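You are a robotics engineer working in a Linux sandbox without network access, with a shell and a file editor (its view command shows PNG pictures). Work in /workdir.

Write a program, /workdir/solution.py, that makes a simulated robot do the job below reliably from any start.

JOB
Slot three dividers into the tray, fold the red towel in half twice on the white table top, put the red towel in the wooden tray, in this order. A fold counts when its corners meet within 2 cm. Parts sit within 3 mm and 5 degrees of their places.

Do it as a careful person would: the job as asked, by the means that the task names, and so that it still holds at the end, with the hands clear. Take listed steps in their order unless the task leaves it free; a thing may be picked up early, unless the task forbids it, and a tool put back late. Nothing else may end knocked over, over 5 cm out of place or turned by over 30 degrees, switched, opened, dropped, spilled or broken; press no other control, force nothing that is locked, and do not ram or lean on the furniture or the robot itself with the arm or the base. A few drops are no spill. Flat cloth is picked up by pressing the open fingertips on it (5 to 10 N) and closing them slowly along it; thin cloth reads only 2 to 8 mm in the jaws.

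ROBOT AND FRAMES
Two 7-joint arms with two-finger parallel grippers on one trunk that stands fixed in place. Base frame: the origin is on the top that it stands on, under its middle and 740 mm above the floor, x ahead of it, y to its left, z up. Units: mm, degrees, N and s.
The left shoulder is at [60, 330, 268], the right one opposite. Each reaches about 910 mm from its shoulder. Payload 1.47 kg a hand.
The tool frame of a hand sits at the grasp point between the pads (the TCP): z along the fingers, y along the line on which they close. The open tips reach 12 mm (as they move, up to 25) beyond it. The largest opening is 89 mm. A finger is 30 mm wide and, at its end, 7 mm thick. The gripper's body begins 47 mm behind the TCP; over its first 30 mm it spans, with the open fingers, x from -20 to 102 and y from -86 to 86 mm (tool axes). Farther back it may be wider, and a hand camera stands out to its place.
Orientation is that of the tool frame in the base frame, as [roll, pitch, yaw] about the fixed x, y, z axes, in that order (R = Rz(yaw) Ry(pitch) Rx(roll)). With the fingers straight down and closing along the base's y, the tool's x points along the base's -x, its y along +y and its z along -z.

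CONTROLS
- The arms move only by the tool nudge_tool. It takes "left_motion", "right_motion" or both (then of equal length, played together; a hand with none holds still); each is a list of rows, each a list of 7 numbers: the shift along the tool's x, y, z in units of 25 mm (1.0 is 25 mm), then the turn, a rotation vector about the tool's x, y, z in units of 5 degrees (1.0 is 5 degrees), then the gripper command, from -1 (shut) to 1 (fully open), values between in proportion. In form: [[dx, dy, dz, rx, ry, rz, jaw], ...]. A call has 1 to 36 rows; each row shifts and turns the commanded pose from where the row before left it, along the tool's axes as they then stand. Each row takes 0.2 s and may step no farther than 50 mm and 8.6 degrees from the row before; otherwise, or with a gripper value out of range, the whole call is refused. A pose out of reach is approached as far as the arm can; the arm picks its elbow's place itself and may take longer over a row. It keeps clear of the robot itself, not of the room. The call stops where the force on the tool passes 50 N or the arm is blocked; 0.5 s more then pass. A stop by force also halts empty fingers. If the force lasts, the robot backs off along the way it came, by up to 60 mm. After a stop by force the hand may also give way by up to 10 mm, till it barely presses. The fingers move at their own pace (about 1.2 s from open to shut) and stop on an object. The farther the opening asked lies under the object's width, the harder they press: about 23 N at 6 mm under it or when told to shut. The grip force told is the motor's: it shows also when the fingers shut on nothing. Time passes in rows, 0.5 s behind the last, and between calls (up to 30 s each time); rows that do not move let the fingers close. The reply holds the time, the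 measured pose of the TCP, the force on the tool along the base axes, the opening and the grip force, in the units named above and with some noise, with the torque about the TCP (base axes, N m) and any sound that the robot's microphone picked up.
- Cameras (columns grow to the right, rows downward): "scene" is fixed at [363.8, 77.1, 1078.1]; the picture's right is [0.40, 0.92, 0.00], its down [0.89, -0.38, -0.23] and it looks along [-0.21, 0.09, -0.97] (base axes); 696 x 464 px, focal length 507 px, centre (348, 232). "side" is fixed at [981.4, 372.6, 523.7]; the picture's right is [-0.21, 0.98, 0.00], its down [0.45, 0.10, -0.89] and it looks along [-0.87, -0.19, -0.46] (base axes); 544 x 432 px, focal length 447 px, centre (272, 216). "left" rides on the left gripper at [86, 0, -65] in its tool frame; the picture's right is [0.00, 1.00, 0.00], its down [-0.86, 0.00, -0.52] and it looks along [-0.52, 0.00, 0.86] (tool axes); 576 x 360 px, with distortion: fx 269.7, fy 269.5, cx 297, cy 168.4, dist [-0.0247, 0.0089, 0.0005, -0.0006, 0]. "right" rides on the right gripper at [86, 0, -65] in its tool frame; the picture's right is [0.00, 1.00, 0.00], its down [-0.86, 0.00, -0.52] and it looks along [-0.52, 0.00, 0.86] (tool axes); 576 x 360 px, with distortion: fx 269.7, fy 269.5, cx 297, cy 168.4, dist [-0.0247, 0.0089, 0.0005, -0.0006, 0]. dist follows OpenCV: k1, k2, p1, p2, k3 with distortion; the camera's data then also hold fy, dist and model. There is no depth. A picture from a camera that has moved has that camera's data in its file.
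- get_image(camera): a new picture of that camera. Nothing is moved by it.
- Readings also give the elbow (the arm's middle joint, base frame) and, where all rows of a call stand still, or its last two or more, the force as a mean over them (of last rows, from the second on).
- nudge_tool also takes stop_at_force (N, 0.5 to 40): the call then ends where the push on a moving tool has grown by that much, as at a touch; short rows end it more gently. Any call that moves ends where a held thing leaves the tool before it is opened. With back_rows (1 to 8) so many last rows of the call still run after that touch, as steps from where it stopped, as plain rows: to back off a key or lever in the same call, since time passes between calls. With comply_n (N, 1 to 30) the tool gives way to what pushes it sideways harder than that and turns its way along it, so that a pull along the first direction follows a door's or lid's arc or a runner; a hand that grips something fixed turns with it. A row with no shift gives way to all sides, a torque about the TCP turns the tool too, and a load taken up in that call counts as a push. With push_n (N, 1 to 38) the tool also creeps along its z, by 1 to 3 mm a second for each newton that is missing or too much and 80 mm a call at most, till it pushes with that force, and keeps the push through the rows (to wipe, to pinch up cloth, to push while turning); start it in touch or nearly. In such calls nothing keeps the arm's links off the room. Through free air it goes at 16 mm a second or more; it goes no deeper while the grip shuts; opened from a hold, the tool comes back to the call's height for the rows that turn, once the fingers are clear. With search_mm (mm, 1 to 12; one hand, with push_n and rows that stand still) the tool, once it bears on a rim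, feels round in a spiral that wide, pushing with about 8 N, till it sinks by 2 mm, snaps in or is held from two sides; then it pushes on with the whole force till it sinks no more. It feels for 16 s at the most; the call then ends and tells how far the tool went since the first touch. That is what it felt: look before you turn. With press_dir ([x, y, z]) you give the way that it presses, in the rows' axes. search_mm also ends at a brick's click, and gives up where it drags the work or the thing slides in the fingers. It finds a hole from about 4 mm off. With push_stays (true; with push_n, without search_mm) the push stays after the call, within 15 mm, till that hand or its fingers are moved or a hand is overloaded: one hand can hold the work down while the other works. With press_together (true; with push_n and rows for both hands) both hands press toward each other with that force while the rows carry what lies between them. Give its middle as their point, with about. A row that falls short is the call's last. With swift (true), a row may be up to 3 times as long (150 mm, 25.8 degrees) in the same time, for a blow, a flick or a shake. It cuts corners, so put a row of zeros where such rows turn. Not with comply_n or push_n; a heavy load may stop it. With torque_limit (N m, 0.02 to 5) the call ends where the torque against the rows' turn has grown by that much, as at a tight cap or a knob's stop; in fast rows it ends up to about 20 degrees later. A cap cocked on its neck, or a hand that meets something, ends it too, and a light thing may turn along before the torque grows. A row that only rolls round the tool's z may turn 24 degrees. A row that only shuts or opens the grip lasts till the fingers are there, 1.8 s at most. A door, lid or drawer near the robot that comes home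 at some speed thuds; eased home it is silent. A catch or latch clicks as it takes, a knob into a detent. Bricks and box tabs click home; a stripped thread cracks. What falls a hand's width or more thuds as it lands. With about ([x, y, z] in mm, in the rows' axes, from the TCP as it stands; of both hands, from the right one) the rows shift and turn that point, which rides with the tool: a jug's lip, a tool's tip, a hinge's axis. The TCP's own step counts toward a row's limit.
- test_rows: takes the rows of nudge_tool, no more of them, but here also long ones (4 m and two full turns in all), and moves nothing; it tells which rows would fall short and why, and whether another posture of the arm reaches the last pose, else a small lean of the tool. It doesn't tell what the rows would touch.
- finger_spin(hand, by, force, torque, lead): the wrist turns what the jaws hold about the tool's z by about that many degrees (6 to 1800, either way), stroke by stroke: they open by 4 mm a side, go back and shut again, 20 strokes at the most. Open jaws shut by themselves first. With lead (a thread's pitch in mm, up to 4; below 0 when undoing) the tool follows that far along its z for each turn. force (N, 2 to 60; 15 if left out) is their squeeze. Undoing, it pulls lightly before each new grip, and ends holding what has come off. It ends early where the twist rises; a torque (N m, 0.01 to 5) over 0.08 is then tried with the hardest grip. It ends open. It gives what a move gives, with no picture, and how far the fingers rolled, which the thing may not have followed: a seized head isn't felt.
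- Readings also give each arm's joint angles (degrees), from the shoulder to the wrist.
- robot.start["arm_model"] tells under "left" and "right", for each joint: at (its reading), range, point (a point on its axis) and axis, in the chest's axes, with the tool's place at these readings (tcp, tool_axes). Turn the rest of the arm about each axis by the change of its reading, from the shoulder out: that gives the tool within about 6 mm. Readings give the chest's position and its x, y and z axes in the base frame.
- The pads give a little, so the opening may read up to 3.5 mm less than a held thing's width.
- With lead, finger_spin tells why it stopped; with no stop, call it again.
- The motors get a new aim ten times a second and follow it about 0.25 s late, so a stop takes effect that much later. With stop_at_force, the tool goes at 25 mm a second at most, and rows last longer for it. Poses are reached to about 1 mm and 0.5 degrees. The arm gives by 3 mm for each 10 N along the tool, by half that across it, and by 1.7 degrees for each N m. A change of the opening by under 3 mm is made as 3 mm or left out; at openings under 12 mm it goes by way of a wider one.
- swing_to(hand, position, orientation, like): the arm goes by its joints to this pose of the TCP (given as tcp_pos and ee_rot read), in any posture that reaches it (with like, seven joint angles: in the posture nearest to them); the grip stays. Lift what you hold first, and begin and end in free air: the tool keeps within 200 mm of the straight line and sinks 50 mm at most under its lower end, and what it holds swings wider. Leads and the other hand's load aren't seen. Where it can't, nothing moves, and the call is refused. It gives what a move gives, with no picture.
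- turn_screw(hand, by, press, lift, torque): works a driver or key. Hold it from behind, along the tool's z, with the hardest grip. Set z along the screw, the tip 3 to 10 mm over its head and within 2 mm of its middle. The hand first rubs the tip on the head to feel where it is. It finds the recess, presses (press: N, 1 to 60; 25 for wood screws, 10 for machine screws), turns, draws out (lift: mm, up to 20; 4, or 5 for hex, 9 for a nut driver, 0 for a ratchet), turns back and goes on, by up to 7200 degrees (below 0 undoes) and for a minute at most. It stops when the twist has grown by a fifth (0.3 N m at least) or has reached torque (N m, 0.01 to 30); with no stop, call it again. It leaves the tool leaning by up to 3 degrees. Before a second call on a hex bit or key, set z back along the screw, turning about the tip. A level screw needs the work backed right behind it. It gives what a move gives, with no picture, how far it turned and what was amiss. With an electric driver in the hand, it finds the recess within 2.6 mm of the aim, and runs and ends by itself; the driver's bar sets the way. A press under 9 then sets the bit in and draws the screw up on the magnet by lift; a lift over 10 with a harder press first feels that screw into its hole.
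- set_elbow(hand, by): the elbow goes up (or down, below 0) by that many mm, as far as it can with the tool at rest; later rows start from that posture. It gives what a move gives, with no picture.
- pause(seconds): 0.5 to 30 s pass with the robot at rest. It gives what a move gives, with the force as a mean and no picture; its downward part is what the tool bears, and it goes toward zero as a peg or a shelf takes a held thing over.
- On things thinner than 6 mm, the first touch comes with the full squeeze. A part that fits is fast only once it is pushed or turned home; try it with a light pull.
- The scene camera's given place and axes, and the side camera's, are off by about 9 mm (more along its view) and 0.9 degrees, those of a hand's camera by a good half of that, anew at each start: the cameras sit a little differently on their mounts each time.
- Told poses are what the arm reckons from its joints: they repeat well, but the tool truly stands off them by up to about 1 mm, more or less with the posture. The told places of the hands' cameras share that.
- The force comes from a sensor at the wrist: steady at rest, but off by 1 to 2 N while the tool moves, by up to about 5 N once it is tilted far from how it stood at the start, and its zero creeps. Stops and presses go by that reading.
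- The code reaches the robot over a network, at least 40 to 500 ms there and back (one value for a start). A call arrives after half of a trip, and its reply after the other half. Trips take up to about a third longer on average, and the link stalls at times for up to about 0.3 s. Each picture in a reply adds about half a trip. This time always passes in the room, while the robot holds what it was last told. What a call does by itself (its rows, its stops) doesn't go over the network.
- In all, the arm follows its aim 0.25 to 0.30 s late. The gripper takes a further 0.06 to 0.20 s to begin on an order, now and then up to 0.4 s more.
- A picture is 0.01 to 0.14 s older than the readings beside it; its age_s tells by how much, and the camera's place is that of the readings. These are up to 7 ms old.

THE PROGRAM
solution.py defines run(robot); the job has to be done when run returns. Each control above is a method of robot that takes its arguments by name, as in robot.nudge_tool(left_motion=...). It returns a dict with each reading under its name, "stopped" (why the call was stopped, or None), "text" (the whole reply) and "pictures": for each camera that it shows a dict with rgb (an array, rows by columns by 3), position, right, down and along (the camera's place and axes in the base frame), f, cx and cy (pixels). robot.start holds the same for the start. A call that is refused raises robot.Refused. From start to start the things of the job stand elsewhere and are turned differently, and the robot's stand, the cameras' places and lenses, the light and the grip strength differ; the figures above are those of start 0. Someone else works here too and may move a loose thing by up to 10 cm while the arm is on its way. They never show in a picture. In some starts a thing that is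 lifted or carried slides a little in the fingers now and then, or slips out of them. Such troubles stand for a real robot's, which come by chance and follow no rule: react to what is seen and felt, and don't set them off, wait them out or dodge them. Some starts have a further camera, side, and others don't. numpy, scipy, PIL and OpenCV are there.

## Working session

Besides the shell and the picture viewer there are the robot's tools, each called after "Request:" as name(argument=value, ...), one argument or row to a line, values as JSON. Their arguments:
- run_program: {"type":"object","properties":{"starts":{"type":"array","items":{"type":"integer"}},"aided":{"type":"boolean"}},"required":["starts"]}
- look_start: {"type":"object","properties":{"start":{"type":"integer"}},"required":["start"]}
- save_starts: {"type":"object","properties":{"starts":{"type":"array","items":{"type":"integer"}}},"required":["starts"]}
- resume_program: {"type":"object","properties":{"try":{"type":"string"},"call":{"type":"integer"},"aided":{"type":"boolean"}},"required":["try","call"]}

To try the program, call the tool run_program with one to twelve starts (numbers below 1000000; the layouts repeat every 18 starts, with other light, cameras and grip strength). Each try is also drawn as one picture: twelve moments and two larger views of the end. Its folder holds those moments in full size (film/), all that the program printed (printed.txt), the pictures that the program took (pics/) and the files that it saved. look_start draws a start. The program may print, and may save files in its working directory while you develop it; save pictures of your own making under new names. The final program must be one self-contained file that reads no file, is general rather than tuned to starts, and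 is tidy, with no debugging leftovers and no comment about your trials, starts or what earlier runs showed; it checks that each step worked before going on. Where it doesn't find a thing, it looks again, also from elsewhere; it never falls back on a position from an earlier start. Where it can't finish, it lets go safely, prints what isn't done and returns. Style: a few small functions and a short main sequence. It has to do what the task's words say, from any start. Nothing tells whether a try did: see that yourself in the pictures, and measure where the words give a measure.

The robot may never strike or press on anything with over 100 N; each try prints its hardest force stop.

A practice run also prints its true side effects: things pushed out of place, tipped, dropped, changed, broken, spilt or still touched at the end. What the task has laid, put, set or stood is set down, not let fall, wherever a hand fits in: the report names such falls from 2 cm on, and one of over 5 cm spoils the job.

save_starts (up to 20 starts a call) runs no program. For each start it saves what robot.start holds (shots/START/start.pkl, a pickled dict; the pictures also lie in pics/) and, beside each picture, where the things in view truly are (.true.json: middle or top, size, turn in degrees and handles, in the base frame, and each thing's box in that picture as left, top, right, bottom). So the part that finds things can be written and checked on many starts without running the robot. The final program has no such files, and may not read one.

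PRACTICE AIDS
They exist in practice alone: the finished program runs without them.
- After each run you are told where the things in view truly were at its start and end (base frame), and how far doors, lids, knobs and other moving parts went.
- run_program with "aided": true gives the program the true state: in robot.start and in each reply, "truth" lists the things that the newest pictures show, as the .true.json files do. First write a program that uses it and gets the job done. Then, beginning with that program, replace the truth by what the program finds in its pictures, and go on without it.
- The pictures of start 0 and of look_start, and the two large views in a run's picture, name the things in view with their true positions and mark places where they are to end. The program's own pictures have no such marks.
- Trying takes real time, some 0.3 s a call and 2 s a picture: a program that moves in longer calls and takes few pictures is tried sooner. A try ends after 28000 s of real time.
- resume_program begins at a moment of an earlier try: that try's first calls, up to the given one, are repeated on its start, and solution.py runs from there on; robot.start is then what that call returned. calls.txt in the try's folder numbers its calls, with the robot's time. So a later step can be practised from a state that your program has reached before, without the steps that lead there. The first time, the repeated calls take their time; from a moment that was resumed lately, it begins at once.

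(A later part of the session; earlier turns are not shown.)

```bash
cd /workdir; cat dev/lib1.py dev/main.py dev/cap.py dev/dbg.py dev/x28.py dev/mk.sh
```

```text
from collections import namedtuple
from contextlib import suppress
from functools import cached_property
from itertools import chain, product

import numpy as np
import cv2
from scipy.ndimage import gaussian_filter1d, map_coordinates, minimum_filter1d
from scipy.optimize import least_squares
from scipy.spatial.transform import Rotation

HANDS = ('left', 'right')
SHOULDER = {'left': np.array([60., 330.]), 'right': np.array([60., -330.])}
OTHER = {'left': 'right', 'right': 'left'}
SIDE = {'left': 1, 'right': -1}
OPEN = 89.


class Setback(Exception):
    """A step that didn't work out."""


def need(condition, otherwise):
    if not condition:
        raise Setback(otherwise)


def wrap(angle, period=360.):
    return (angle + period / 2) % period - period / 2


def heading_near(line, heading):
    """Of a line's two ways, the one nearer to a heading."""
    return heading + wrap(line - heading, 180)


def bearing(v):
    return np.degrees(np.arctan2(v[1], v[0]))


def unit(angle):
    return np.array([np.cos(np.radians(angle)), np.sin(np.radians(angle))])


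def quadrant(angle):
    """A way and the way to its left, as columns."""
    return unit(angle + np.array([0, 90]))


def attitude(heading, pitch=0., roll=0.):
    """Tool axes: fingers down, camera side toward `heading`, fingers swung that way by `pitch` and to its left by `roll`."""
    return Rotation.from_euler('ZXY', [heading, 180 + roll, pitch], degrees=True).as_matrix()


def angles_of(axes):
    heading, roll, pitch = Rotation.from_matrix(axes @ attitude(0)).as_euler('ZXY', degrees=True)
    return np.array([heading, -pitch, roll])


def full(pose):
    return np.r_[pose, 0., 0.][:6]


def lean(hand, point):
    """Outward tilt of the tool for points that an upright tool doesn't reach."""
    v = point[:2] - SHOULDER[hand]
    beyond = max(0., np.hypot(np.hypot(*v) - 76, point[2] - 22) - 625)
    within = max(0., np.interp(point[2], [40, 160], [215, 290]) - np.hypot(*v)) * min(1., 1.3 * unit(bearing(v))[0] ** 2)
    return Rotation.from_rotvec(np.r_[unit(bearing(v) - 90), 0] * (.28 * beyond - .2 * within), degrees=True).as_matrix()


def tool_axes(hand, pose):
    return lean(hand, pose) @ attitude(*pose[3:])


def pose_of(hand, point, axes):
    return np.r_[point, angles_of(lean(hand, point).T @ axes)]


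class Rig:
    def __init__(self, robot):
        self.robot, self.state = robot, robot.start
        self.jaw = {hand: OPEN for hand in HANDS}
        self.mount = {}

    def call(self, name, **args):
        try:
            reply = getattr(self.robot, name)(**args)
        except self.robot.Refused as refusal:
            raise Setback(f'the robot refused a move: {refusal}')
        if 't' in reply:
            self.state = reply
        return reply

    def read(self, hand, what):
        return np.array(self.state[f'{hand}_{what}'], float)

    def holds(self, hand):
        return self.jaw[hand] == 0 and self.read(hand, 'gripper_width') > .45 and self.read(hand, 'grasp_force') > 1

    def holders(self):
        return [hand for hand in HANDS if self.holds(hand)]

    def axes(self, hand):
        return Rotation.from_euler('xyz', self.read(hand, 'ee_rot'), degrees=True).as_matrix()

    def pose(self, hand):
        """[x, y, z, heading, pitch, roll]"""
        return pose_of(hand, self.read(hand, 'tcp_pos'), self.axes(hand))

    def polar(self, hand, pose):
        v = pose[:2] - SHOULDER[hand]
        return np.array([np.hypot(*v), bearing(v), pose[2], wrap(pose[3] - bearing(v)), *pose[4:]])

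    def path(self, hand, goal, arc, n):
        a, b = self.polar(hand, self.pose(hand)), self.polar(hand, goal)
        s = np.linspace(0, 1, n + 1)[:, None]
        q = a + (b - a) * s
        xy = SHOULDER[hand] + q[:, :1] * unit(q[:, 1]).T if arc else self.pose(hand)[:2] * (1 - s) + goal[:2] * s
        return np.c_[xy, q[:, 2], q[:, 1] + q[:, 3], q[:, 4:]]

    def follow(self, paths, **options):
        """Run the hands through lists of poses, in step."""
        frames = {hand: [(self.read(hand, 'tcp_pos'), self.axes(hand))] + [(pose[:3], tool_axes(hand, pose)) for pose in path]
                  for hand, path in paths.items()}
        legs = [[(q - p, R, Rotation.from_matrix(R.T @ Q).as_rotvec(degrees=True)) for (p, R), (q, Q) in zip(f, f[1:])]
                for f in frames.values()]
        rows = []
        for leg in zip(*legs):
            n = int(max(max(np.linalg.norm(shift) / 49, np.linalg.norm(spin) / 8.4) for shift, _, spin in leg)) + 1
            rows += [[np.r_[shift @ R @ turn(spin * i / n) / 25 / n, spin / 5 / n, 2 * self.jaw[hand] / OPEN - 1].tolist()
                      for hand, (shift, R, spin) in zip(paths, leg)] for i in range(n)]
        for i in range(0, len(rows), 36):
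            motions = {f'{hand}_motion': list(motion) for hand, motion in zip(paths, zip(*rows[i:i + 36]))}
            stopped = self.call('nudge_tool', **motions, **options)['stopped']
            if stopped:
                return stopped

    def move(self, goals, step=45., arc=False, **options):
        """Move hands to their goals together, straight or round their shoulders; tells whether they got there."""
        goals = {hand: full(goal) for hand, goal in goals.items()}
        for _ in range(3):
            legs = np.concatenate([np.diff(self.path(hand, goal, arc, 20), axis=0) for hand, goal in goals.items()])
            n = int(20 * max(np.linalg.norm(legs[:, :3], axis=1).max() / step, np.abs(legs[:, 3:]).sum(1).max() / 7.5)) + 1
            holding = self.holders()
            stopped = self.follow({hand: self.path(hand, goal, arc, n)[1:] for hand, goal in goals.items()}, **options)
            if not stopped or 'left the tool' not in stopped or self.holders() != holding:
                break
        return not stopped and all(np.linalg.norm(self.pose(hand)[:3] - goal[:3]) < 15 for hand, goal in goals.items())

    def shift(self, hand, z, step=30., **options):
        pose = self.pose(hand)
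        pose[2] = z
        return self.move({hand: pose}, step, **options)

    def posture(self, hand, pose):
        """Joint angles for a pose, with the elbow in the upright plane through the shoulder."""
        model = self.robot.start['arm_model'][hand]
        points, axes = np.array(model['point']), np.array(model['axis'])
        target = pose[:3] - self.robot.start['chest position']

        def miss(free):
            turns = Rotation.from_rotvec(axes * (np.insert(free, 2, 0) - model['at'])[:, None], degrees=True).as_matrix()
            p, R = np.array(model['tcp']), np.array(model['tool_axes']).T
            for point, turn in zip(points[::-1], turns[::-1]):
                p, R = point + turn @ (p - point), turn @ R
            return np.r_[p - target, 100 * (R - tool_axes(hand, pose)).ravel()]

        sign = -axes[0, 2]
        _, azimuth, _, twist = self.polar(hand, pose)[:4]
        return np.insert(least_squares(miss, [-sign * azimuth, -10, 130, 0, 60, sign * twist]).x, 2, 0)

    def swing(self, hand, goal, spin=0.):
        """Go to a pose by the joints, or straight in from the free middle; `spin` turns the shoulder under an upright upper arm."""
        def reached(pose):
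            angles = Rotation.from_matrix(tool_axes(hand, pose)).as_euler('xyz', degrees=True)
            like = self.posture(hand, pose) + spin * np.array([1, 0, -1, 0, 0, 0, 0])
            try:
                return self.call('swing_to', hand=hand, position=pose[:3].tolist(), orientation=angles.tolist(), like=like.tolist())
            except Setback:
                log('REFUSED', hand, pose) #D
                return None

        goal = full(goal)
        sweep = abs(self.polar(hand, goal)[1] - self.polar(hand, self.pose(hand))[1])
        if not all(map(reached, self.path(hand, goal, True, int(sweep // 70) + 1)[1:])):
            if goal[1] * SIDE[hand] < 0:
                reached(np.r_[270, .35 * goal[1], max(goal[2], 170), goal[3:]])
            self.move({hand: goal}, arc=goal[1] * SIDE[hand] > 0, stop_at_force=10)

    def grip(self, openings, rows=1, drift=(0., 0.), roll=0., **options):
        """Set the jaws, while the hands shift by `drift` on the level and the fingers swing that way by `roll`."""
        motions = {}
        for hand, opening in openings.items():
            shift = np.r_[drift, 0] @ self.axes(hand) / 25 / rows
            steps = np.linspace(self.jaw[hand], opening, rows + 1)[1:]
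            motions[f'{hand}_motion'] = [np.r_[shift, roll * np.sign(shift[1]) / 5 / rows, 0, 0, 2 * s / OPEN - 1].tolist() for s in steps]
            self.jaw[hand] = opening
        return self.call('nudge_tool', **motions, **options)['stopped']

    def calibrate(self):
        """Park the hands and find out how their cameras sit."""
        for hand in sorted(HANDS, key=lambda hand: -SIDE[hand] * self.pose(hand)[1]):
            self.park(hand)
            self.mount[hand] = find_mount([shot['pictures'][hand] for shot in (self.robot.start, self.call('get_image', camera=hand))])[0]

    def picture(self, hand):
        data = self.call('get_image', camera=hand)['pictures'][hand]
        tool, mount = np.array([data['right'], data['down'], data['along']]).T @ LENS_AXES, self.mount[hand]
        return Picture(data, self.read(hand, 'tcp_pos') + tool @ (LENS_AT + mount[:3]), LENS_AXES @ (tool @ turn(mount[3:])).T)

    def look(self, hand, spot, height, heading=0., pitch=12.):
        """Picture from `height` above `spot`, between the open fingers."""
        if self.jaw[hand] != OPEN:
            self.grip({hand: OPEN})
        self.swing(hand, [*(np.r_[spot[:2], height] - attitude(heading, pitch) @ LENS_AT), heading, pitch])
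        return self.picture(hand)

    def park(self, hand):
        self.swing(hand, [*(SHOULDER[hand] + 300 * unit(30 * SIDE[hand])), 400, 0, 10])

    def stand_clear(self, hand):
        """Park with the upper arm upright, which leaves the most room beside the arm's foot."""
        pose = [*(SHOULDER[hand] + 460 * unit(20 * SIDE[hand])), 440, 20 * SIDE[hand]]
        if np.linalg.norm(self.pose(hand)[:3] - pose[:3]) > 10:
            self.swing(hand, pose, 85 * SIDE[hand])


# ---------------------------------------------------------------- the job
def fold_and_stow(rig, tray):
    """Fold the towel and put it in the tray, from the beginning again as long as a check fails."""
    side, reason = int(np.sign(tray.middle[1])), None
    for slack in (1, 1.1, 1.2, 1.35, 1.5, 1.7, 2, 2.5):
        log('ATTEMPT', slack, rig.state['t'], _C[0]) #D
        try:
            packet, top = fold_towel(rig, side)
            log('FOLDED', is_neat(packet, slack), rig.state['t'], _C[0]) #D
            need(is_neat(packet, slack), 'its corners did not meet')
            tray = slot_dividers(rig, tray)
            packet = stow_towel(rig, tray, packet, top)
            log('STOWED', is_neat(packet, 1.3 * slack), rig.state['t'], _C[0]) #D
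            need(is_neat(packet, 1.3 * slack) and np.linalg.norm(packet.centre - compartment(tray)) < 25, 'it did not stay folded in the tray')
            return
        except Setback as setback:
            log('SETBACK', setback, rig.state['t'], _C[0]); truth(rig, 'setback') #D
            reason = setback
    raise reason


def finish(rig):
    """Lower what is still held to the table, let go and take the hands away."""
    with suppress(Setback):
        put_down(rig)
    for hand in HANDS:
        with suppress(Setback):
            rig.shift(hand, max(200, rig.pose(hand)[2]))
            rig.park(hand)


def run(robot):
    rig, to_do = Rig(robot), 'slotting the dividers, folding the towel and putting it in the tray'
    rig.truth = robot.start.get('truth', []) #D
    try:
        rig.calibrate()
        tray = slot_dividers(rig, find_tray(rig))
        log('DIVIDERS', rig.state['t'], _C[0]) #D
        to_do = 'folding the towel and putting it in the tray'
        fold_and_stow(rig, tray)
    except Setback as setback:
        print(f'Not done: {to_do} ({setback}).')
    finish(rig)
class Late(Exception): pass
_take_up, _take_lowest, _is_neat, _stow = take_up, take_lowest, is_neat, stow_towel
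def take_up(rig, *a):
    if rig.state['t'] > CAP: raise Late()
    _take_up(rig, *a)
def take_lowest(rig, *a):
    if rig.state['t'] > CAP + 60: raise Late()
    return _take_lowest(rig, *a)
def is_neat(packet, slack):
    log('NEAT', [s for s in (1, 1.3, 1.6, 2, 3, 99) if _is_neat(packet, s)][0])
    return _is_neat(packet, 3)
CAP = 400
run = guarded(run)


import pickle, json, time, sys
np.set_printoptions(precision=1, suppress=True, linewidth=200)
_LOG = open('log.txt', 'w'); _N = [0]; _C = [0]
np.set_printoptions(legacy='1.25')
def log(*a): print(*a, file=_LOG, flush=True)
def things(rig, name): return [t for t in getattr(rig, 'truth', []) if t['name'] == name]
def tw(rig, tag=''):
    t = things(rig, 'red towel')
    log('  T', tag, 't', rig.state['t'], 'call', _C[0], t and (np.array(t[0]['own_corners']).astype(int).tolist(), t[0]['lies_open'], t[0]['top_z'], 'spread', int(np.linalg.norm(np.array(t[0]['own_corners'])[:, None] - t[0]['own_corners'], axis=2).max())))
_picture = Rig.picture
def _saved(rig, hand, tag=None):
    pic = _picture(rig, hand); _N[0] += 1
    f = sys._getframe(1)
    while f.f_code.co_name in ('look', 'view', 'view_corners', 'survey', '<dictcomp>', '<listcomp>'): f = f.f_back
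    tag = tag or f.f_code.co_name.replace('_', '')
    pickle.dump({**rig.state, 'pictures': {hand: pic.data}, 'truth': getattr(rig, 'truth', []), 'place': (pic.position, pic.axes)}, open(f'snap_{_N[0]:03d}_{hand}_{tag}.pkl', 'wb'))
    log('  P', _N[0], tag, 'call', _C[0]) if any(k in tag for k in ('tray', 'divider', 'lookouts')) else tw(rig, f'#{_N[0]} {tag}')
    return pic
Rig.picture = _saved
def show(rig, tag=''):
    log('  S', tag, 't', rig.state['t'], 'call', _C[0], *[f"| {h[0]} {rig.pose(h).round().astype(int)} F{rig.state[h+'_wrist_force']} w{rig.state[h+'_gripper_width']}" for h in HANDS], (rig.state['stopped'] or '')[:60])
def resumed(robot):
    g = Rig(robot); start = int(__import__('os').getcwd().split('start')[-1])
    S0 = pickle.load(open(f'/workdir/shots/{start}/start.pkl', 'rb'))
    robot.start['arm_model'] = S0['arm_model']
    g.mount = {h: find_mount([S0['pictures'][h]])[0] for h in HANDS}
    g.jaw = {h: (0 if g.read(h, 'grasp_force') > 5 else float(g.read(h, 'gripper_width'))) for h in HANDS}
    return g
_call = Rig.call
def _logged(self, name, **args):
    _C[0] += 1
    r = _call(self, name, **args)
    if 'truth' in r: self.truth = r['truth']
    for h in HANDS:
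        if h + '_elbow' in r and r[h + '_elbow'][0] < -160: log('ELBOW', name, h, r[h + '_elbow'], [int(v) for v in r[h + '_joint angles']])
    if r.get('stopped') and 'as was asked' not in r['stopped']: log('STOP', r.get('t'), r['stopped'][:150])
    for line in r.get('text', '').split('\n'):
        if ('short' in line or 'out of reach' in line) and name != 'get_image': log('SHORT', r.get('t'), line[:200])
    return r
Rig.call = _logged
def truth(g, tag):
    r = g.call('get_image', camera='scene'); _N[0] += 1
    pickle.dump({**g.state, **r}, open(f'snap_{_N[0]:03d}_scene_{tag}.pkl', 'wb'))
    tw(g, f'#{_N[0]} {tag}'); t = things(g, 'red towel')
    return np.array(t[0]['own_corners']) if t else None
def guarded(f):
    def run(robot):
        try: f(robot)
        except Exception:
            import traceback; log(traceback.format_exc()[-1500:]); print('crashed')
    return run
START = int(__import__('os').getcwd().split('start')[-1]) if 'start' in __import__('os').getcwd() else -1
def variant():
    n = json.load(open('/workdir/dev/var.json')); json.dump(n + 1, open('/workdir/dev/var.json', 'w')); log('VARIANT', n)
    return n
def dv(rig, hand=None):
    for t in things(rig, 'tray divider') + [t for t in things(rig, 'wooden tray') if 'centre' in t]:
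        if hand and t['name'] == 'tray divider' and t['centre'][2] < 60: continue
        log('   true', t['name'][:4], t['centre'], t['yaw'], t['tilt'], hand and t['name'] == 'tray divider' and rig.axes(hand).T @ (t['centre'] - rig.read(hand, 'tcp_pos')) or '' if False else (rig.axes(hand).T @ (t['centre'] - rig.read(hand, 'tcp_pos')) if hand else ''))
@guarded
def run(robot):
    rig = resumed(robot); side = 1
    packet = Packet(np.array([305.3, 135.4]), -3.11, np.array([209.5, 161.5]), 1, None, None, 0)
    tray = Tray(np.array([222.42, 549.92]), 180.26)
    try:
        packet = stow_towel(rig, tray, packet, 0)
        log('NEAT', [s for s in (1, 1.3, 1.6, 2, 3, 99) if is_neat(packet, s)][0])
    except Setback as e:
        log('SETBACK', e); truth(rig, 'setback')
#!/bin/bash
cd /workdir; cat dev/lib1.py dev/cam.py dev/tv.py dev/dv.py dev/dbg.py $(for f in "$@"; do echo dev/$f.py; done) > solution.py; python3 -m py_compile solution.py && python3 -m pyflakes solution.py 2>/dev/null | grep undefined
```

```bash
cd /workdir; cat dev/cam.py dev/tv.py dev/dv.py
```

```text
# ---------------------------------------------------------------- cameras
LENS_AT = np.array([86., 0., -64.5])
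LENS_AXES = np.array([[0., 1., 0.], [-.856, 0., -.517], [-.517, 0., .856]])
FINGER = np.array([[[-12.6, 43.67, -20], [-12.6, 43.67, 6]], [[-10, 43.73, 11.2], [10, 43.55, 10.92]],
                   [[16.8, 46.9, 10.5], [16.8, 48.9, 10.55]], [[17.5, 50.3, 7], [17.5, 50.3, 0]],
                   [[10, 56.8, -9], [10, 56.9, -18]]])       # outline of an open finger as its camera sees it


def turn(rotvec):
    return Rotation.from_rotvec(rotvec, degrees=True).as_matrix()


class Picture:
    def __init__(self, data, position, axes):
        self.data, self.position, self.axes = data, position, axes

    @cached_property
    def gray(self):
        return cv2.GaussianBlur(self.data['rgb'].astype(np.float32).mean(2), (0, 0), .6)

    @cached_property
    def colour(self):
        """Per pixel: log brightness, redness and yellowness, all zero on the white table."""
        L = np.log(cv2.GaussianBlur(self.data['rgb'].astype(np.float32), (0, 0), .7) + 4)
        light, red, yellow = L.mean(2), L[..., 0] - L[..., 1], L[..., 1] - L[..., 2]
        white = light > np.percentile(light, 80)
        return [c - np.median(c[white]) for c in (light, red, yellow)]

    @cached_property
    def pale(self):
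        """Per pixel: about 1 on the dividers' pale wood and 0 on all else."""
        light, red, yellow = self.colour
        return np.maximum((yellow - 1.5 * red) * np.exp(light) / .15, -.2)

    @cached_property
    def brown(self):
        light, red, _ = self.colour
        return np.float32((light < -.45) & (np.abs(cv2.blur(red, (3, 3)) - .36) < .24))

    @cached_property
    def unbrown(self):
        """Per pixel: a measure that rises from brown wood to the white table, lit or in shadow."""
        rgb = cv2.GaussianBlur(np.float32(self.data['rgb']), (0, 0), .7)
        return rgb / np.median(rgb[self.gray > np.percentile(self.gray, 80)], axis=0) @ [-1.5, 1, 1]

    def project(self, points):
        d = self.data
        Y = (points - self.position) @ self.axes.T
        x, y = (Y[..., i] / np.maximum(Y[..., 2], 1e-3) for i in (0, 1))
        k1, k2, p1, p2, _ = d['dist']
        r2 = np.minimum(x * x + y * y, 4)
        g = 1 + r2 * (k1 + r2 * k2)
        return np.stack([d['f'] * (x * g + 2 * p1 * x * y + p2 * (r2 + 2 * x * x)) + d['cx'],
                         d['fy'] * (y * g + p1 * (r2 + 2 * y * y) + 2 * p2 * x * y) + d['cy']], -1)

    def rays(self, pixels):
        d = self.data
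        K = np.array([[d['f'], 0, d['cx']], [0, d['fy'], d['cy']], [0, 0, 1]])
        flat = cv2.undistortPoints(np.array(pixels, float).reshape(-1, 1, 2), K, np.array(d['dist'], float))[:, 0]
        rays = np.c_[flat, np.ones(len(flat))] @ self.axes
        return rays / np.linalg.norm(rays, axis=1, keepdims=True)

    def hit(self, pixels, z):
        """Points at height z that these pixels show."""
        rays = self.rays(pixels)
        return self.position + rays * ((z - self.position[2]) / rays[:, 2:])


def meeting(origins, rays):
    """The point nearest to some rays, and its mean distance from them."""
    across = [np.eye(3) - np.outer(ray, ray) for ray in rays]
    point = np.linalg.solve(sum(across), sum(A @ origin for A, origin in zip(across, origins)))
    return point, np.mean([np.linalg.norm(A @ (point - origin)) for A, origin in zip(across, origins)])


def pick(image, pixels):
    """Values of an image at pixel places; NaN outside of it."""
    flat = pixels.reshape(-1, 2).T[::-1]
    return map_coordinates(image, flat, order=1, cval=np.nan).reshape(pixels.shape[:-1])


def along(segments, spacing, least=2):
    """Points on line segments, and for each a point a little farther on."""
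    points = [(a + (b - a) * s, a + (b - a) * (s + .001)) for a, b in segments
              for n in [int(np.linalg.norm(b - a) / spacing) + least] for s in (np.arange(n) + .5) / n]
    return np.array(points).transpose(1, 0, 2)


def normals(pixels, onward):
    t = onward - pixels
    return t[:, ::-1] * [1, -1] / np.linalg.norm(t, axis=1, keepdims=True)


def steepest(image, pixels, normal, reach):
    """Places near `pixels` where the image rises most steeply along `normal`, and that slope."""
    s = np.arange(-reach - .5, reach + .6, .25)
    profile = pick(image, pixels[:, None] + normal[:, None] * s[:, None])
    slope = gaussian_filter1d(np.nan_to_num(np.gradient(profile, .25, axis=1)), 2.5, axis=1)
    k, i = slope[:, 1:-1].argmax(1) + 1, np.arange(len(pixels))
    a, b, c = slope[i, k - 1], slope[i, k], slope[i, k + 1]
    offset = s[k] + .25 * np.clip((a - c) / np.minimum(2 * (a - 2 * b + c), -1e-9), -1, 1)
    return pixels + normal * offset[:, None], b * np.isfinite(profile).all(1)


def fit_edges(views, guess, reaches, prior, least):
    """Fit parameters so that model edges lie on rising edges of images; gives them and the share of edge found.

    `views` lists (image, model); model(q) gives pixels on the edges and pixels a little farther on, clockwise.
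    """
    q = np.array(guess, float)
    for reach in reaches:
        found = []
        for image, model in views:
            pixels, onward = model(q)
            normal = normals(pixels, onward)
            found.append((model, normal, *steepest(image, pixels, normal, reach)))

        def miss(p):
            return np.concatenate([((model(p)[0] - seen) * normal).sum(1) * (slope > least)
                                   for model, normal, seen, slope in found] + [(p - guess) * prior])

        fit = least_squares(miss, q, loss='cauchy', f_scale=reach / 6, diff_step=1e-5, max_nfev=30)
        q = fit.x
    slopes = np.concatenate([f[3] for f in found])
    return q, np.sum((slopes > least) & (np.abs(fit.fun[:len(slopes)]) < .8)) / max(1, np.sum(slopes != 0))


def find_mount(shots):
    """Shift and turn of a hand camera on its mount, from pictures of its own open fingers."""
    outline = along(np.r_[FINGER, FINGER[:, ::-1] * [1, -1, 1]], 1.2)

    def model(m):
        return Picture(shots[0], LENS_AT + m[:3], LENS_AXES @ turn(m[3:]).T).project(outline)

    images = [Picture(shot, None, None).gray for shot in shots]
    light, normal = np.log(np.max(images, axis=0) + 5), normals(*model(np.zeros(6)))

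    def contrast(m):
        pixels = model(m)[0]
        return np.nansum(np.minimum(pick(light, pixels + 4 * normal) - pick(light, pixels - 4 * normal), .4))

    shifts = product(range(-14, 15, 2), range(-14, 15, 2), range(-12, 13, 4))
    guess = max((np.r_[LENS_AXES.T @ shift, 0, 0, 0] for shift in shifts), key=contrast)
    return fit_edges([(image, model) for image in images], guess, (7, 4, 2.5), [0, 0, 0, .6, .6, .6], 3)


def box(*size):
    return np.array(list(product((-.5, .5), repeat=3))) * size


def outline_of(pic, corners, middle, axes):
    """The edges of a convex body that bound it in a picture, clockwise, in the body's own axes."""
    Y = (middle + corners @ axes.T - pic.position) @ pic.axes.T
    hull = cv2.convexHull((Y[:, :2] / Y[:, 2:]).astype(np.float32), returnPoints=False)[:, 0]
    return np.stack([corners[hull], corners[np.roll(hull, -1)]], 1)


# ---------------------------------------------------------------- seeing the towel
LONG, SHORT, CHECK = 430., 320., 45.
MARGINS = ((39, 29), (39, 19), (29, 19), (29, 29))    # per corner: first stripe along its long and its short edge
Corner = namedtuple('Corner', 'point inward name flaw gap')
Packet = namedtuple('Packet', 'centre heading size filled corner short flaw')


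def lifted(xy, z):
    return np.concatenate([xy, np.full(np.shape(xy)[:-1] + (1,), z)], -1)


def grid(xs, ys):
    return np.stack(np.meshgrid(xs, ys, indexing='ij'), -1).astype(float)


def redness(pic, xy, z=2.):
    _, red, yellow = pic.colour
    return pick(red - yellow * .8, pic.project(lifted(xy, z)))


def towel_outline(pic, z=2.):
    """The towel's outline at height z, a point every millimetre."""
    xy = grid(np.arange(-100, 650, 1.), np.arange(-760, 760, 1.))
    mask = (redness(pic, xy, z) > .42).astype(np.uint8)
    mask = cv2.morphologyEx(mask, cv2.MORPH_OPEN, np.ones((3, 3)))
    mask = cv2.morphologyEx(mask, cv2.MORPH_CLOSE, cv2.getStructuringElement(cv2.MORPH_ELLIPSE, (23, 23)))
    contours = [c for c in cv2.findContours(mask, cv2.RETR_EXTERNAL, cv2.CHAIN_APPROX_NONE)[0] if cv2.contourArea(c) > 900]
    need(contours, 'the towel is not in view')
    contour = max(contours, key=cv2.contourArea)[:, 0]
    points = gaussian_filter1d(xy[contour[:, 1], contour[:, 0]], 1., axis=0, mode='wrap')
    way = np.r_[0, np.cumsum(np.linalg.norm(np.diff(points, axis=0), axis=1))]
    points = np.stack([np.interp(np.arange(way[-1]), way, c) for c in points.T], 1)
    return points[::int(np.sign(cv2.contourArea(points.astype(np.float32), True)))]


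def tips(outline, arm=30):
    """The outline's sharp convex points, each with the bearing that leads inward."""
    behind, ahead = np.roll(outline, arm, 0) - outline, np.roll(outline, -arm, 0) - outline
    angle = (bearing(behind.T) - bearing(ahead.T)) % 360
    sharp = (angle == minimum_filter1d(angle, arm + 5, mode='wrap')) & (angle < 135)
    return zip(outline[sharp], (bearing(ahead.T) + angle / 2)[sharp])


def plaid(s, first):
    """Redness at distance s inside an edge whose first stripe lies at `first`."""
    return (.25 + .75 * np.clip((np.abs(wrap(s - first, CHECK)) - 5.2) / 4 + .5, 0, 1)) * np.clip(s / 3 + .5, 0, 1)


def trailing_corner(pic, middle, side):
    """Of the outline's tips that point ahead on one side of the middle, the best match of a corner; `flaw` is under 1 for a true one."""
    s, wide = np.arange(-14, 72., 2), np.arange(-52, 86., 2)
    mask = np.float32((s[:, None] + s > 30) | (np.minimum(s[:, None], s) < -2))
    kinds = [(name, np.float32(np.outer(*[plaid(s, first) for first in margins[::-side]]))) for name, margins in enumerate(MARGINS)]
    outline, found = towel_outline(pic), [Corner(None, 0, 0, np.inf, 0)]
    for tip, inward in tips(outline):
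        for angle in inward + np.arange(-26, 27, 2) if tip[0] > 280 and -15 < (tip[1] - middle) * side < 240 and unit(inward)[0] < -.4 else ():
            ways = quadrant(angle - 45).T
            patch = np.nan_to_num(redness(pic, tip + grid(wide, wide) @ ways), nan=.6)
            patch = np.float32(np.clip(patch / max(.5, np.percentile(patch[30:, 30:], 80)), 0, 1))
            power = cv2.matchTemplate(patch ** 2, mask, cv2.TM_CCORR)
            for name, pattern in kinds:
                errors = power - 2 * cv2.matchTemplate(patch, pattern * mask, cv2.TM_CCORR) + np.sum(pattern ** 2 * mask)
                error, _, at, _ = cv2.minMaxLoc(errors)
                point = tip + (2 * np.array(at[::-1]) + wide[0] - s[0]) @ ways
                found.append(Corner(point, wrap(angle), name, np.sqrt(max(error, 0) / mask.sum()) / .15,
                                    np.linalg.norm(outline - point, axis=1).min()))
    return min(found, key=lambda corner: corner.flaw)


def lies_on_top(pic, corner, side):
    """Whether a trailing corner's pattern goes on along its long edge, where it crosses the other flap."""
    long, short = np.arange(60, 170., 2), np.arange(3, 50., 2)
    pattern = np.outer(*map(plaid, (long, short), MARGINS[corner.name]))
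    patches = [redness(pic, corner.point + grid(long + shift, short) @ unit(corner.inward + angle + side * np.array([45, -45])).T)
               for angle in range(-5, 6) for shift in (-3, 0, 3)]
    log('top', min(np.nanmean((np.clip(patch / max(.5, np.nanpercentile(patch, 80)), 0, 1) - pattern) ** 2) for patch in patches) ** .5 / .15) #D
    return min(np.nanmean((np.clip(patch / max(.5, np.nanpercentile(patch, 80)), 0, 1) - pattern) ** 2) for patch in patches) < .16 ** 2


def red_mask(pic, least=.45):
    """The largest red patch of a picture, with its pale stripes filled in; `least` is the redness that counts toward its size."""
    _, red, yellow = pic.colour
    red = cv2.medianBlur(red - 1.2 * np.maximum(yellow, 0), 3)
    mask = cv2.morphologyEx(np.uint8(red > .13), cv2.MORPH_CLOSE, cv2.getStructuringElement(cv2.MORPH_ELLIPSE, (11, 11)))
    labels = cv2.connectedComponents(mask)[1]
    sizes = np.bincount(labels[red > least], minlength=1)
    sizes[0] = 200
    return (labels == sizes.argmax()) & (mask > 0)


def hanging_tips(pic):
    """Rays to the lowest points of the towel, lowest first, in a picture that is upside down."""
    mask = red_mask(pic)
    rows = gaussian_filter1d(np.where(mask.any(0), mask.argmax(0), 360.), .7) + 1e-6 * np.arange(mask.shape[1])
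    columns = np.flatnonzero((rows == minimum_filter1d(rows, 25)) & mask.any(0))
    pixels = sorted(((u, mask[:, u].argmax()) for u in columns), key=lambda pixel: pixel[1])[:4]
    return pic.rays(pixels) if pixels else []


def lowest_tip(pics, axis):
    """The lowest tip of a towel that hangs about an upright axis, and how wide it looks in each picture; or None."""
    points = [meeting([pic.position for pic in pics], rays) for rays in product(*map(hanging_tips, pics))]
    points = [(tip[2] + 5 * miss, tip) for tip, miss in points if miss < 12 and np.linalg.norm(tip[:2] - axis) < 140]
    if not points:
        return None
    tip = min(points, key=lambda point: point[0])[1]
    across = np.arange(-45, 46.)[:, None]
    return tip, [np.nansum(pick(np.float32(red_mask(pic)), pic.project(tip + [0, 0, 25] + across * pic.axes[0]))) for pic in pics]


def stripe_place(profile, s):
    """Where a profile of redness, sampled at the places s, has its pale stripes; and how clear they are."""
    wave = np.mean((np.mean(profile) - profile) * np.exp(2j * np.pi * s / CHECK)) / np.mean(profile)
    return np.angle(wave) / 2 / np.pi * CHECK, abs(wave)


def stripe_ends(pic, outline, point):
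    """For each hand, where the cross stripe nearest to a point comes within 20 mm of the towel's long edge on that side."""
    def centred(at):
        s = np.arange(-CHECK, CHECK)
        place, clear = stripe_place(redness(pic, at + grid(s, np.arange(-15, 16, 3))).mean(1), s)
        log('stripe', at, place, clear) #D
        need(clear > .08, 'the towel did not lie flat')
        return at + [place, 0]

    ends = dict.fromkeys(HANDS, centred(point))
    for hand, _ in product(HANDS, range(9)):
        room = cv2.pointPolygonTest(np.float32(outline), ends[hand], True) - 20
        ends[hand] = centred(ends[hand] + [0, SIDE[hand] * min(room, 25)])
    return ends


def outer_corner(outline, ways):
    """Where the outline's outermost edges toward two ways (columns) meet."""
    way = outline @ ways
    tip = way[way.sum(1).argmax()]
    return ways @ np.percentile(way[np.linalg.norm(way - tip, axis=1) < 35], 85, axis=0)


def rectangle(outline):
    """Middle, heading and size of the smallest rectangle round an outline, and the share of it that is filled."""
    heading = wrap(cv2.minAreaRect(np.float32(outline))[2], 90)
    low, high = np.percentile(outline @ quadrant(heading), [8, 92], axis=0)
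    return quadrant(heading) @ (low + high) / 2, heading, high - low, cv2.contourArea(np.float32(outline)) / np.prod(high - low)


def corner_stack(pic, ways, name, z):
    """The folded towel's outer corner toward two ways (columns), how far short of it corner `name` lies on top, and its flaw there."""
    way = towel_outline(pic, z) @ ways
    tip = way[way.sum(1).argmax()]
    edges = way[np.linalg.norm(way - tip, axis=1) < 35].max(0)
    s, wide = np.arange(3, 76., 1.5), np.arange(-6, 100., 1.5)
    pattern, found = np.float32(np.outer(*[plaid(s, first) for first in MARGINS[name]])), []
    for angle in range(-10, 11, 2):
        patch = np.nan_to_num(redness(pic, (edges - grid(wide, wide) @ quadrant(angle).T) @ ways.T, z))
        patch = np.float32(np.clip(patch / max(.4, np.percentile(patch, 70)), 0, 1))
        error, _, at, _ = cv2.minMaxLoc(cv2.matchTemplate(patch, pattern, cv2.TM_SQDIFF))
        found.append((quadrant(angle) @ (1.5 * np.array(at[::-1]) + wide[0] - s[0]), np.sqrt(max(error, 0) / pattern.size) / .2))
    return ways @ edges, *min(found, key=lambda match: match[1])


# ---------------------------------------------------------------- seeing the tray and the dividers
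TRAY, DIVIDER = box(374, 215, 40), np.r_[box(198, 6, 40), box(190, 6, 48)]
SLOTS = (147.5, 112.5, 77.5)                          # from the tray's middle
Tray = namedtuple('Tray', 'middle heading')           # the heading leads toward the slots
Divider = namedtuple('Divider', 'middle axes share')  # axes: length, thickness and height, as of a tool that holds its faces
Hold = namedtuple('Hold', 'hand offset pitch by_edges')


def best_patch(pic, image, z, spot, reach, sizes, pull=0.):
    """Contrast, middle, heading and width of the level rectangle that stands out most; `pull` favours one through `spot`."""
    s = np.arange(-reach, reach + 1, 2.)
    plan = np.float32(np.nan_to_num(pick(image, pic.project(lifted(spot + grid(s, s), z))), nan=.3))
    found = []
    for heading in range(-90, 90, 2):
        turned = cv2.warpAffine(plan, cv2.getRotationMatrix2D((reach / 2, reach / 2), -heading, 1), plan.shape)
        for size in sizes:
            cells = np.int32(size)[::-1] // 4 * 2 + 1
            inner, outer = (cv2.boxFilter(turned, -1, n, normalize=False) for n in (cells, cells + 10))
            contrast = inner / cells.prod() - (outer - inner) / ((cells + 10).prod() - cells.prod())
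            i, j = np.unravel_index(np.argmax(contrast - pull * np.abs(s)), plan.shape)
            found.append((contrast[i, j] - pull * abs(s[j]), contrast[i, j], spot + quadrant(heading) @ s[[i, j]], heading, size[1]))
    return max(found, key=lambda patch: patch[0])[1:]


def see_tray(pic, known=None):
    """The tray in a picture, or None. Its slots lie at the end with the pale ribs, or at the same end as known."""
    spot = known.middle if known else pic.hit([[297, 168]], 40)[0, :2]
    contrast, middle, heading, _ = best_patch(pic, pic.brown, 40, spot, 380 if known else 520, [(376, 216)])
    log('tray', contrast, middle, heading) #D
    if contrast < .4:
        return None
    outline = along(outline_of(pic, TRAY, np.r_[middle, 20], turn([0, 0, heading])), 3)

    def model(q):
        return pic.project(np.r_[q[:2], 20] + outline @ turn([0, 0, q[2]]).T)

    q, _ = fit_edges([(-cv2.blur(pic.brown, (3, 3)), model)], np.r_[middle, heading], (14, 5), .05, .1)
    q, share = fit_edges([(pic.unbrown, model)], q, (6, 3, 1.5), .05, .03)
    log('rim', np.round(q, 2).tolist(), share) #D
    if known:
        return Tray(q[:2], heading_near(q[2], known.heading))
    ribs = grid(np.arange(66, 160, 2), [-95, -92, 92, 95])
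    lights = [pick(pic.colour[0], pic.project(lifted(q[:2] + ribs @ quadrant(q[2] + end).T, 38))) for end in (0, 180)]
    ripples = [np.nan_to_num(np.diff(light, axis=0)).std() for light in lights]
    log('ribs', ripples) #D
    return Tray(q[:2], q[2] + 180 * np.argmax(ripples))


def fit_divider(pics, middle, axes, reaches, prior, shine=0.):
    """Refine a divider's place on its outline; `prior` holds back its shift, its turn and how much thicker it may look.

    `shine` lets brightness count beside colour, for a dark background.
    """
    def model(pic):
        outline = along(outline_of(pic, DIVIDER, middle, axes), 3, 5)
        return lambda q: pic.project(middle + (q[:3] + outline * [1, 1 + q[6] / 6, 1] @ turn(q[3:6]).T) @ axes.T)

    images = [-np.minimum(pic.pale, 1 if not shine else .7) - shine * pic.gray / np.percentile(pic.gray, 90) for pic in pics]
    for reach in reaches:
        q, share = fit_edges(list(zip(images, map(model, pics))), np.zeros(7), [reach], np.array(prior), .08)
        middle, axes = middle + axes @ q[:3], axes @ turn(q[3:6])
    return Divider(middle, axes, share)


def in_slot(tray, slot):
    """A divider as it sits in a slot, its length pointing away from the robot."""
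    heading = heading_near(tray.heading + 90, 90 * np.sign(tray.middle[1]))
    return Divider(np.r_[tray.middle + slot * unit(tray.heading), 30], attitude(heading), 1.)


def is_seated(pic, place):
    """Whether a divider's top edge shows all along a slot, and no farther."""
    x = np.arange(-106, 107.)
    top = pick(pic.pale, pic.project(place.middle + lifted(grid(x, np.arange(-3, 4)), -24) @ place.axes.T)).max(1) > .2
    log('seated', top[np.abs(x) < 92].mean(), x[top].min(initial=0), x[top].max(initial=0)) #D
    return top[np.abs(x) < 92].mean() > .9 and top[np.abs(x) > 101].sum() < 3


def spot_divider(pic, spot, reach, seated, pull=0.):
    """Rough middle, heading and width of a divider that isn't one of the seated ones, or None."""
    image = np.clip(pic.pale / .6, 0, 1)
    for middle, axes, _ in seated:
        cv2.fillConvexPoly(image, cv2.convexHull(np.int32(pic.project(middle + box(204, 12, 52) @ axes.T))), 0)
    contrast, *patch = best_patch(pic, image, 30, spot, reach, ((214, 7), (214, 20), (200, 34), (182, 44)), pull)
    log('spot', contrast, *patch) #D
    return patch if contrast > .35 else None


def held_divider(pic, tcp, axes, hold):
    """The divider in the fingers, from its edges and the front end that the hand's own camera sees."""
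    x, axes = np.arange(10, 88, .5), axes @ turn([0, -hold.pitch, 0])
    middle, bottom = (20, 23) if hold.by_edges else (25, 49)
    strip = pick(pic.pale, pic.project(tcp + lifted(grid(x, [-1, 0, 1]), bottom) @ axes.T)).mean(1)
    end = x[np.argmax(np.cumsum(np.clip(np.nan_to_num(strip), 0, .6) - .25))]
    return fit_divider([pic], tcp + axes @ [end - 99, 0, middle], axes @ turn([90 * hold.by_edges, 0, 0]), (8, 4, 2), [.02, .1, .1, 1, .1, .1, 30], 2)
```

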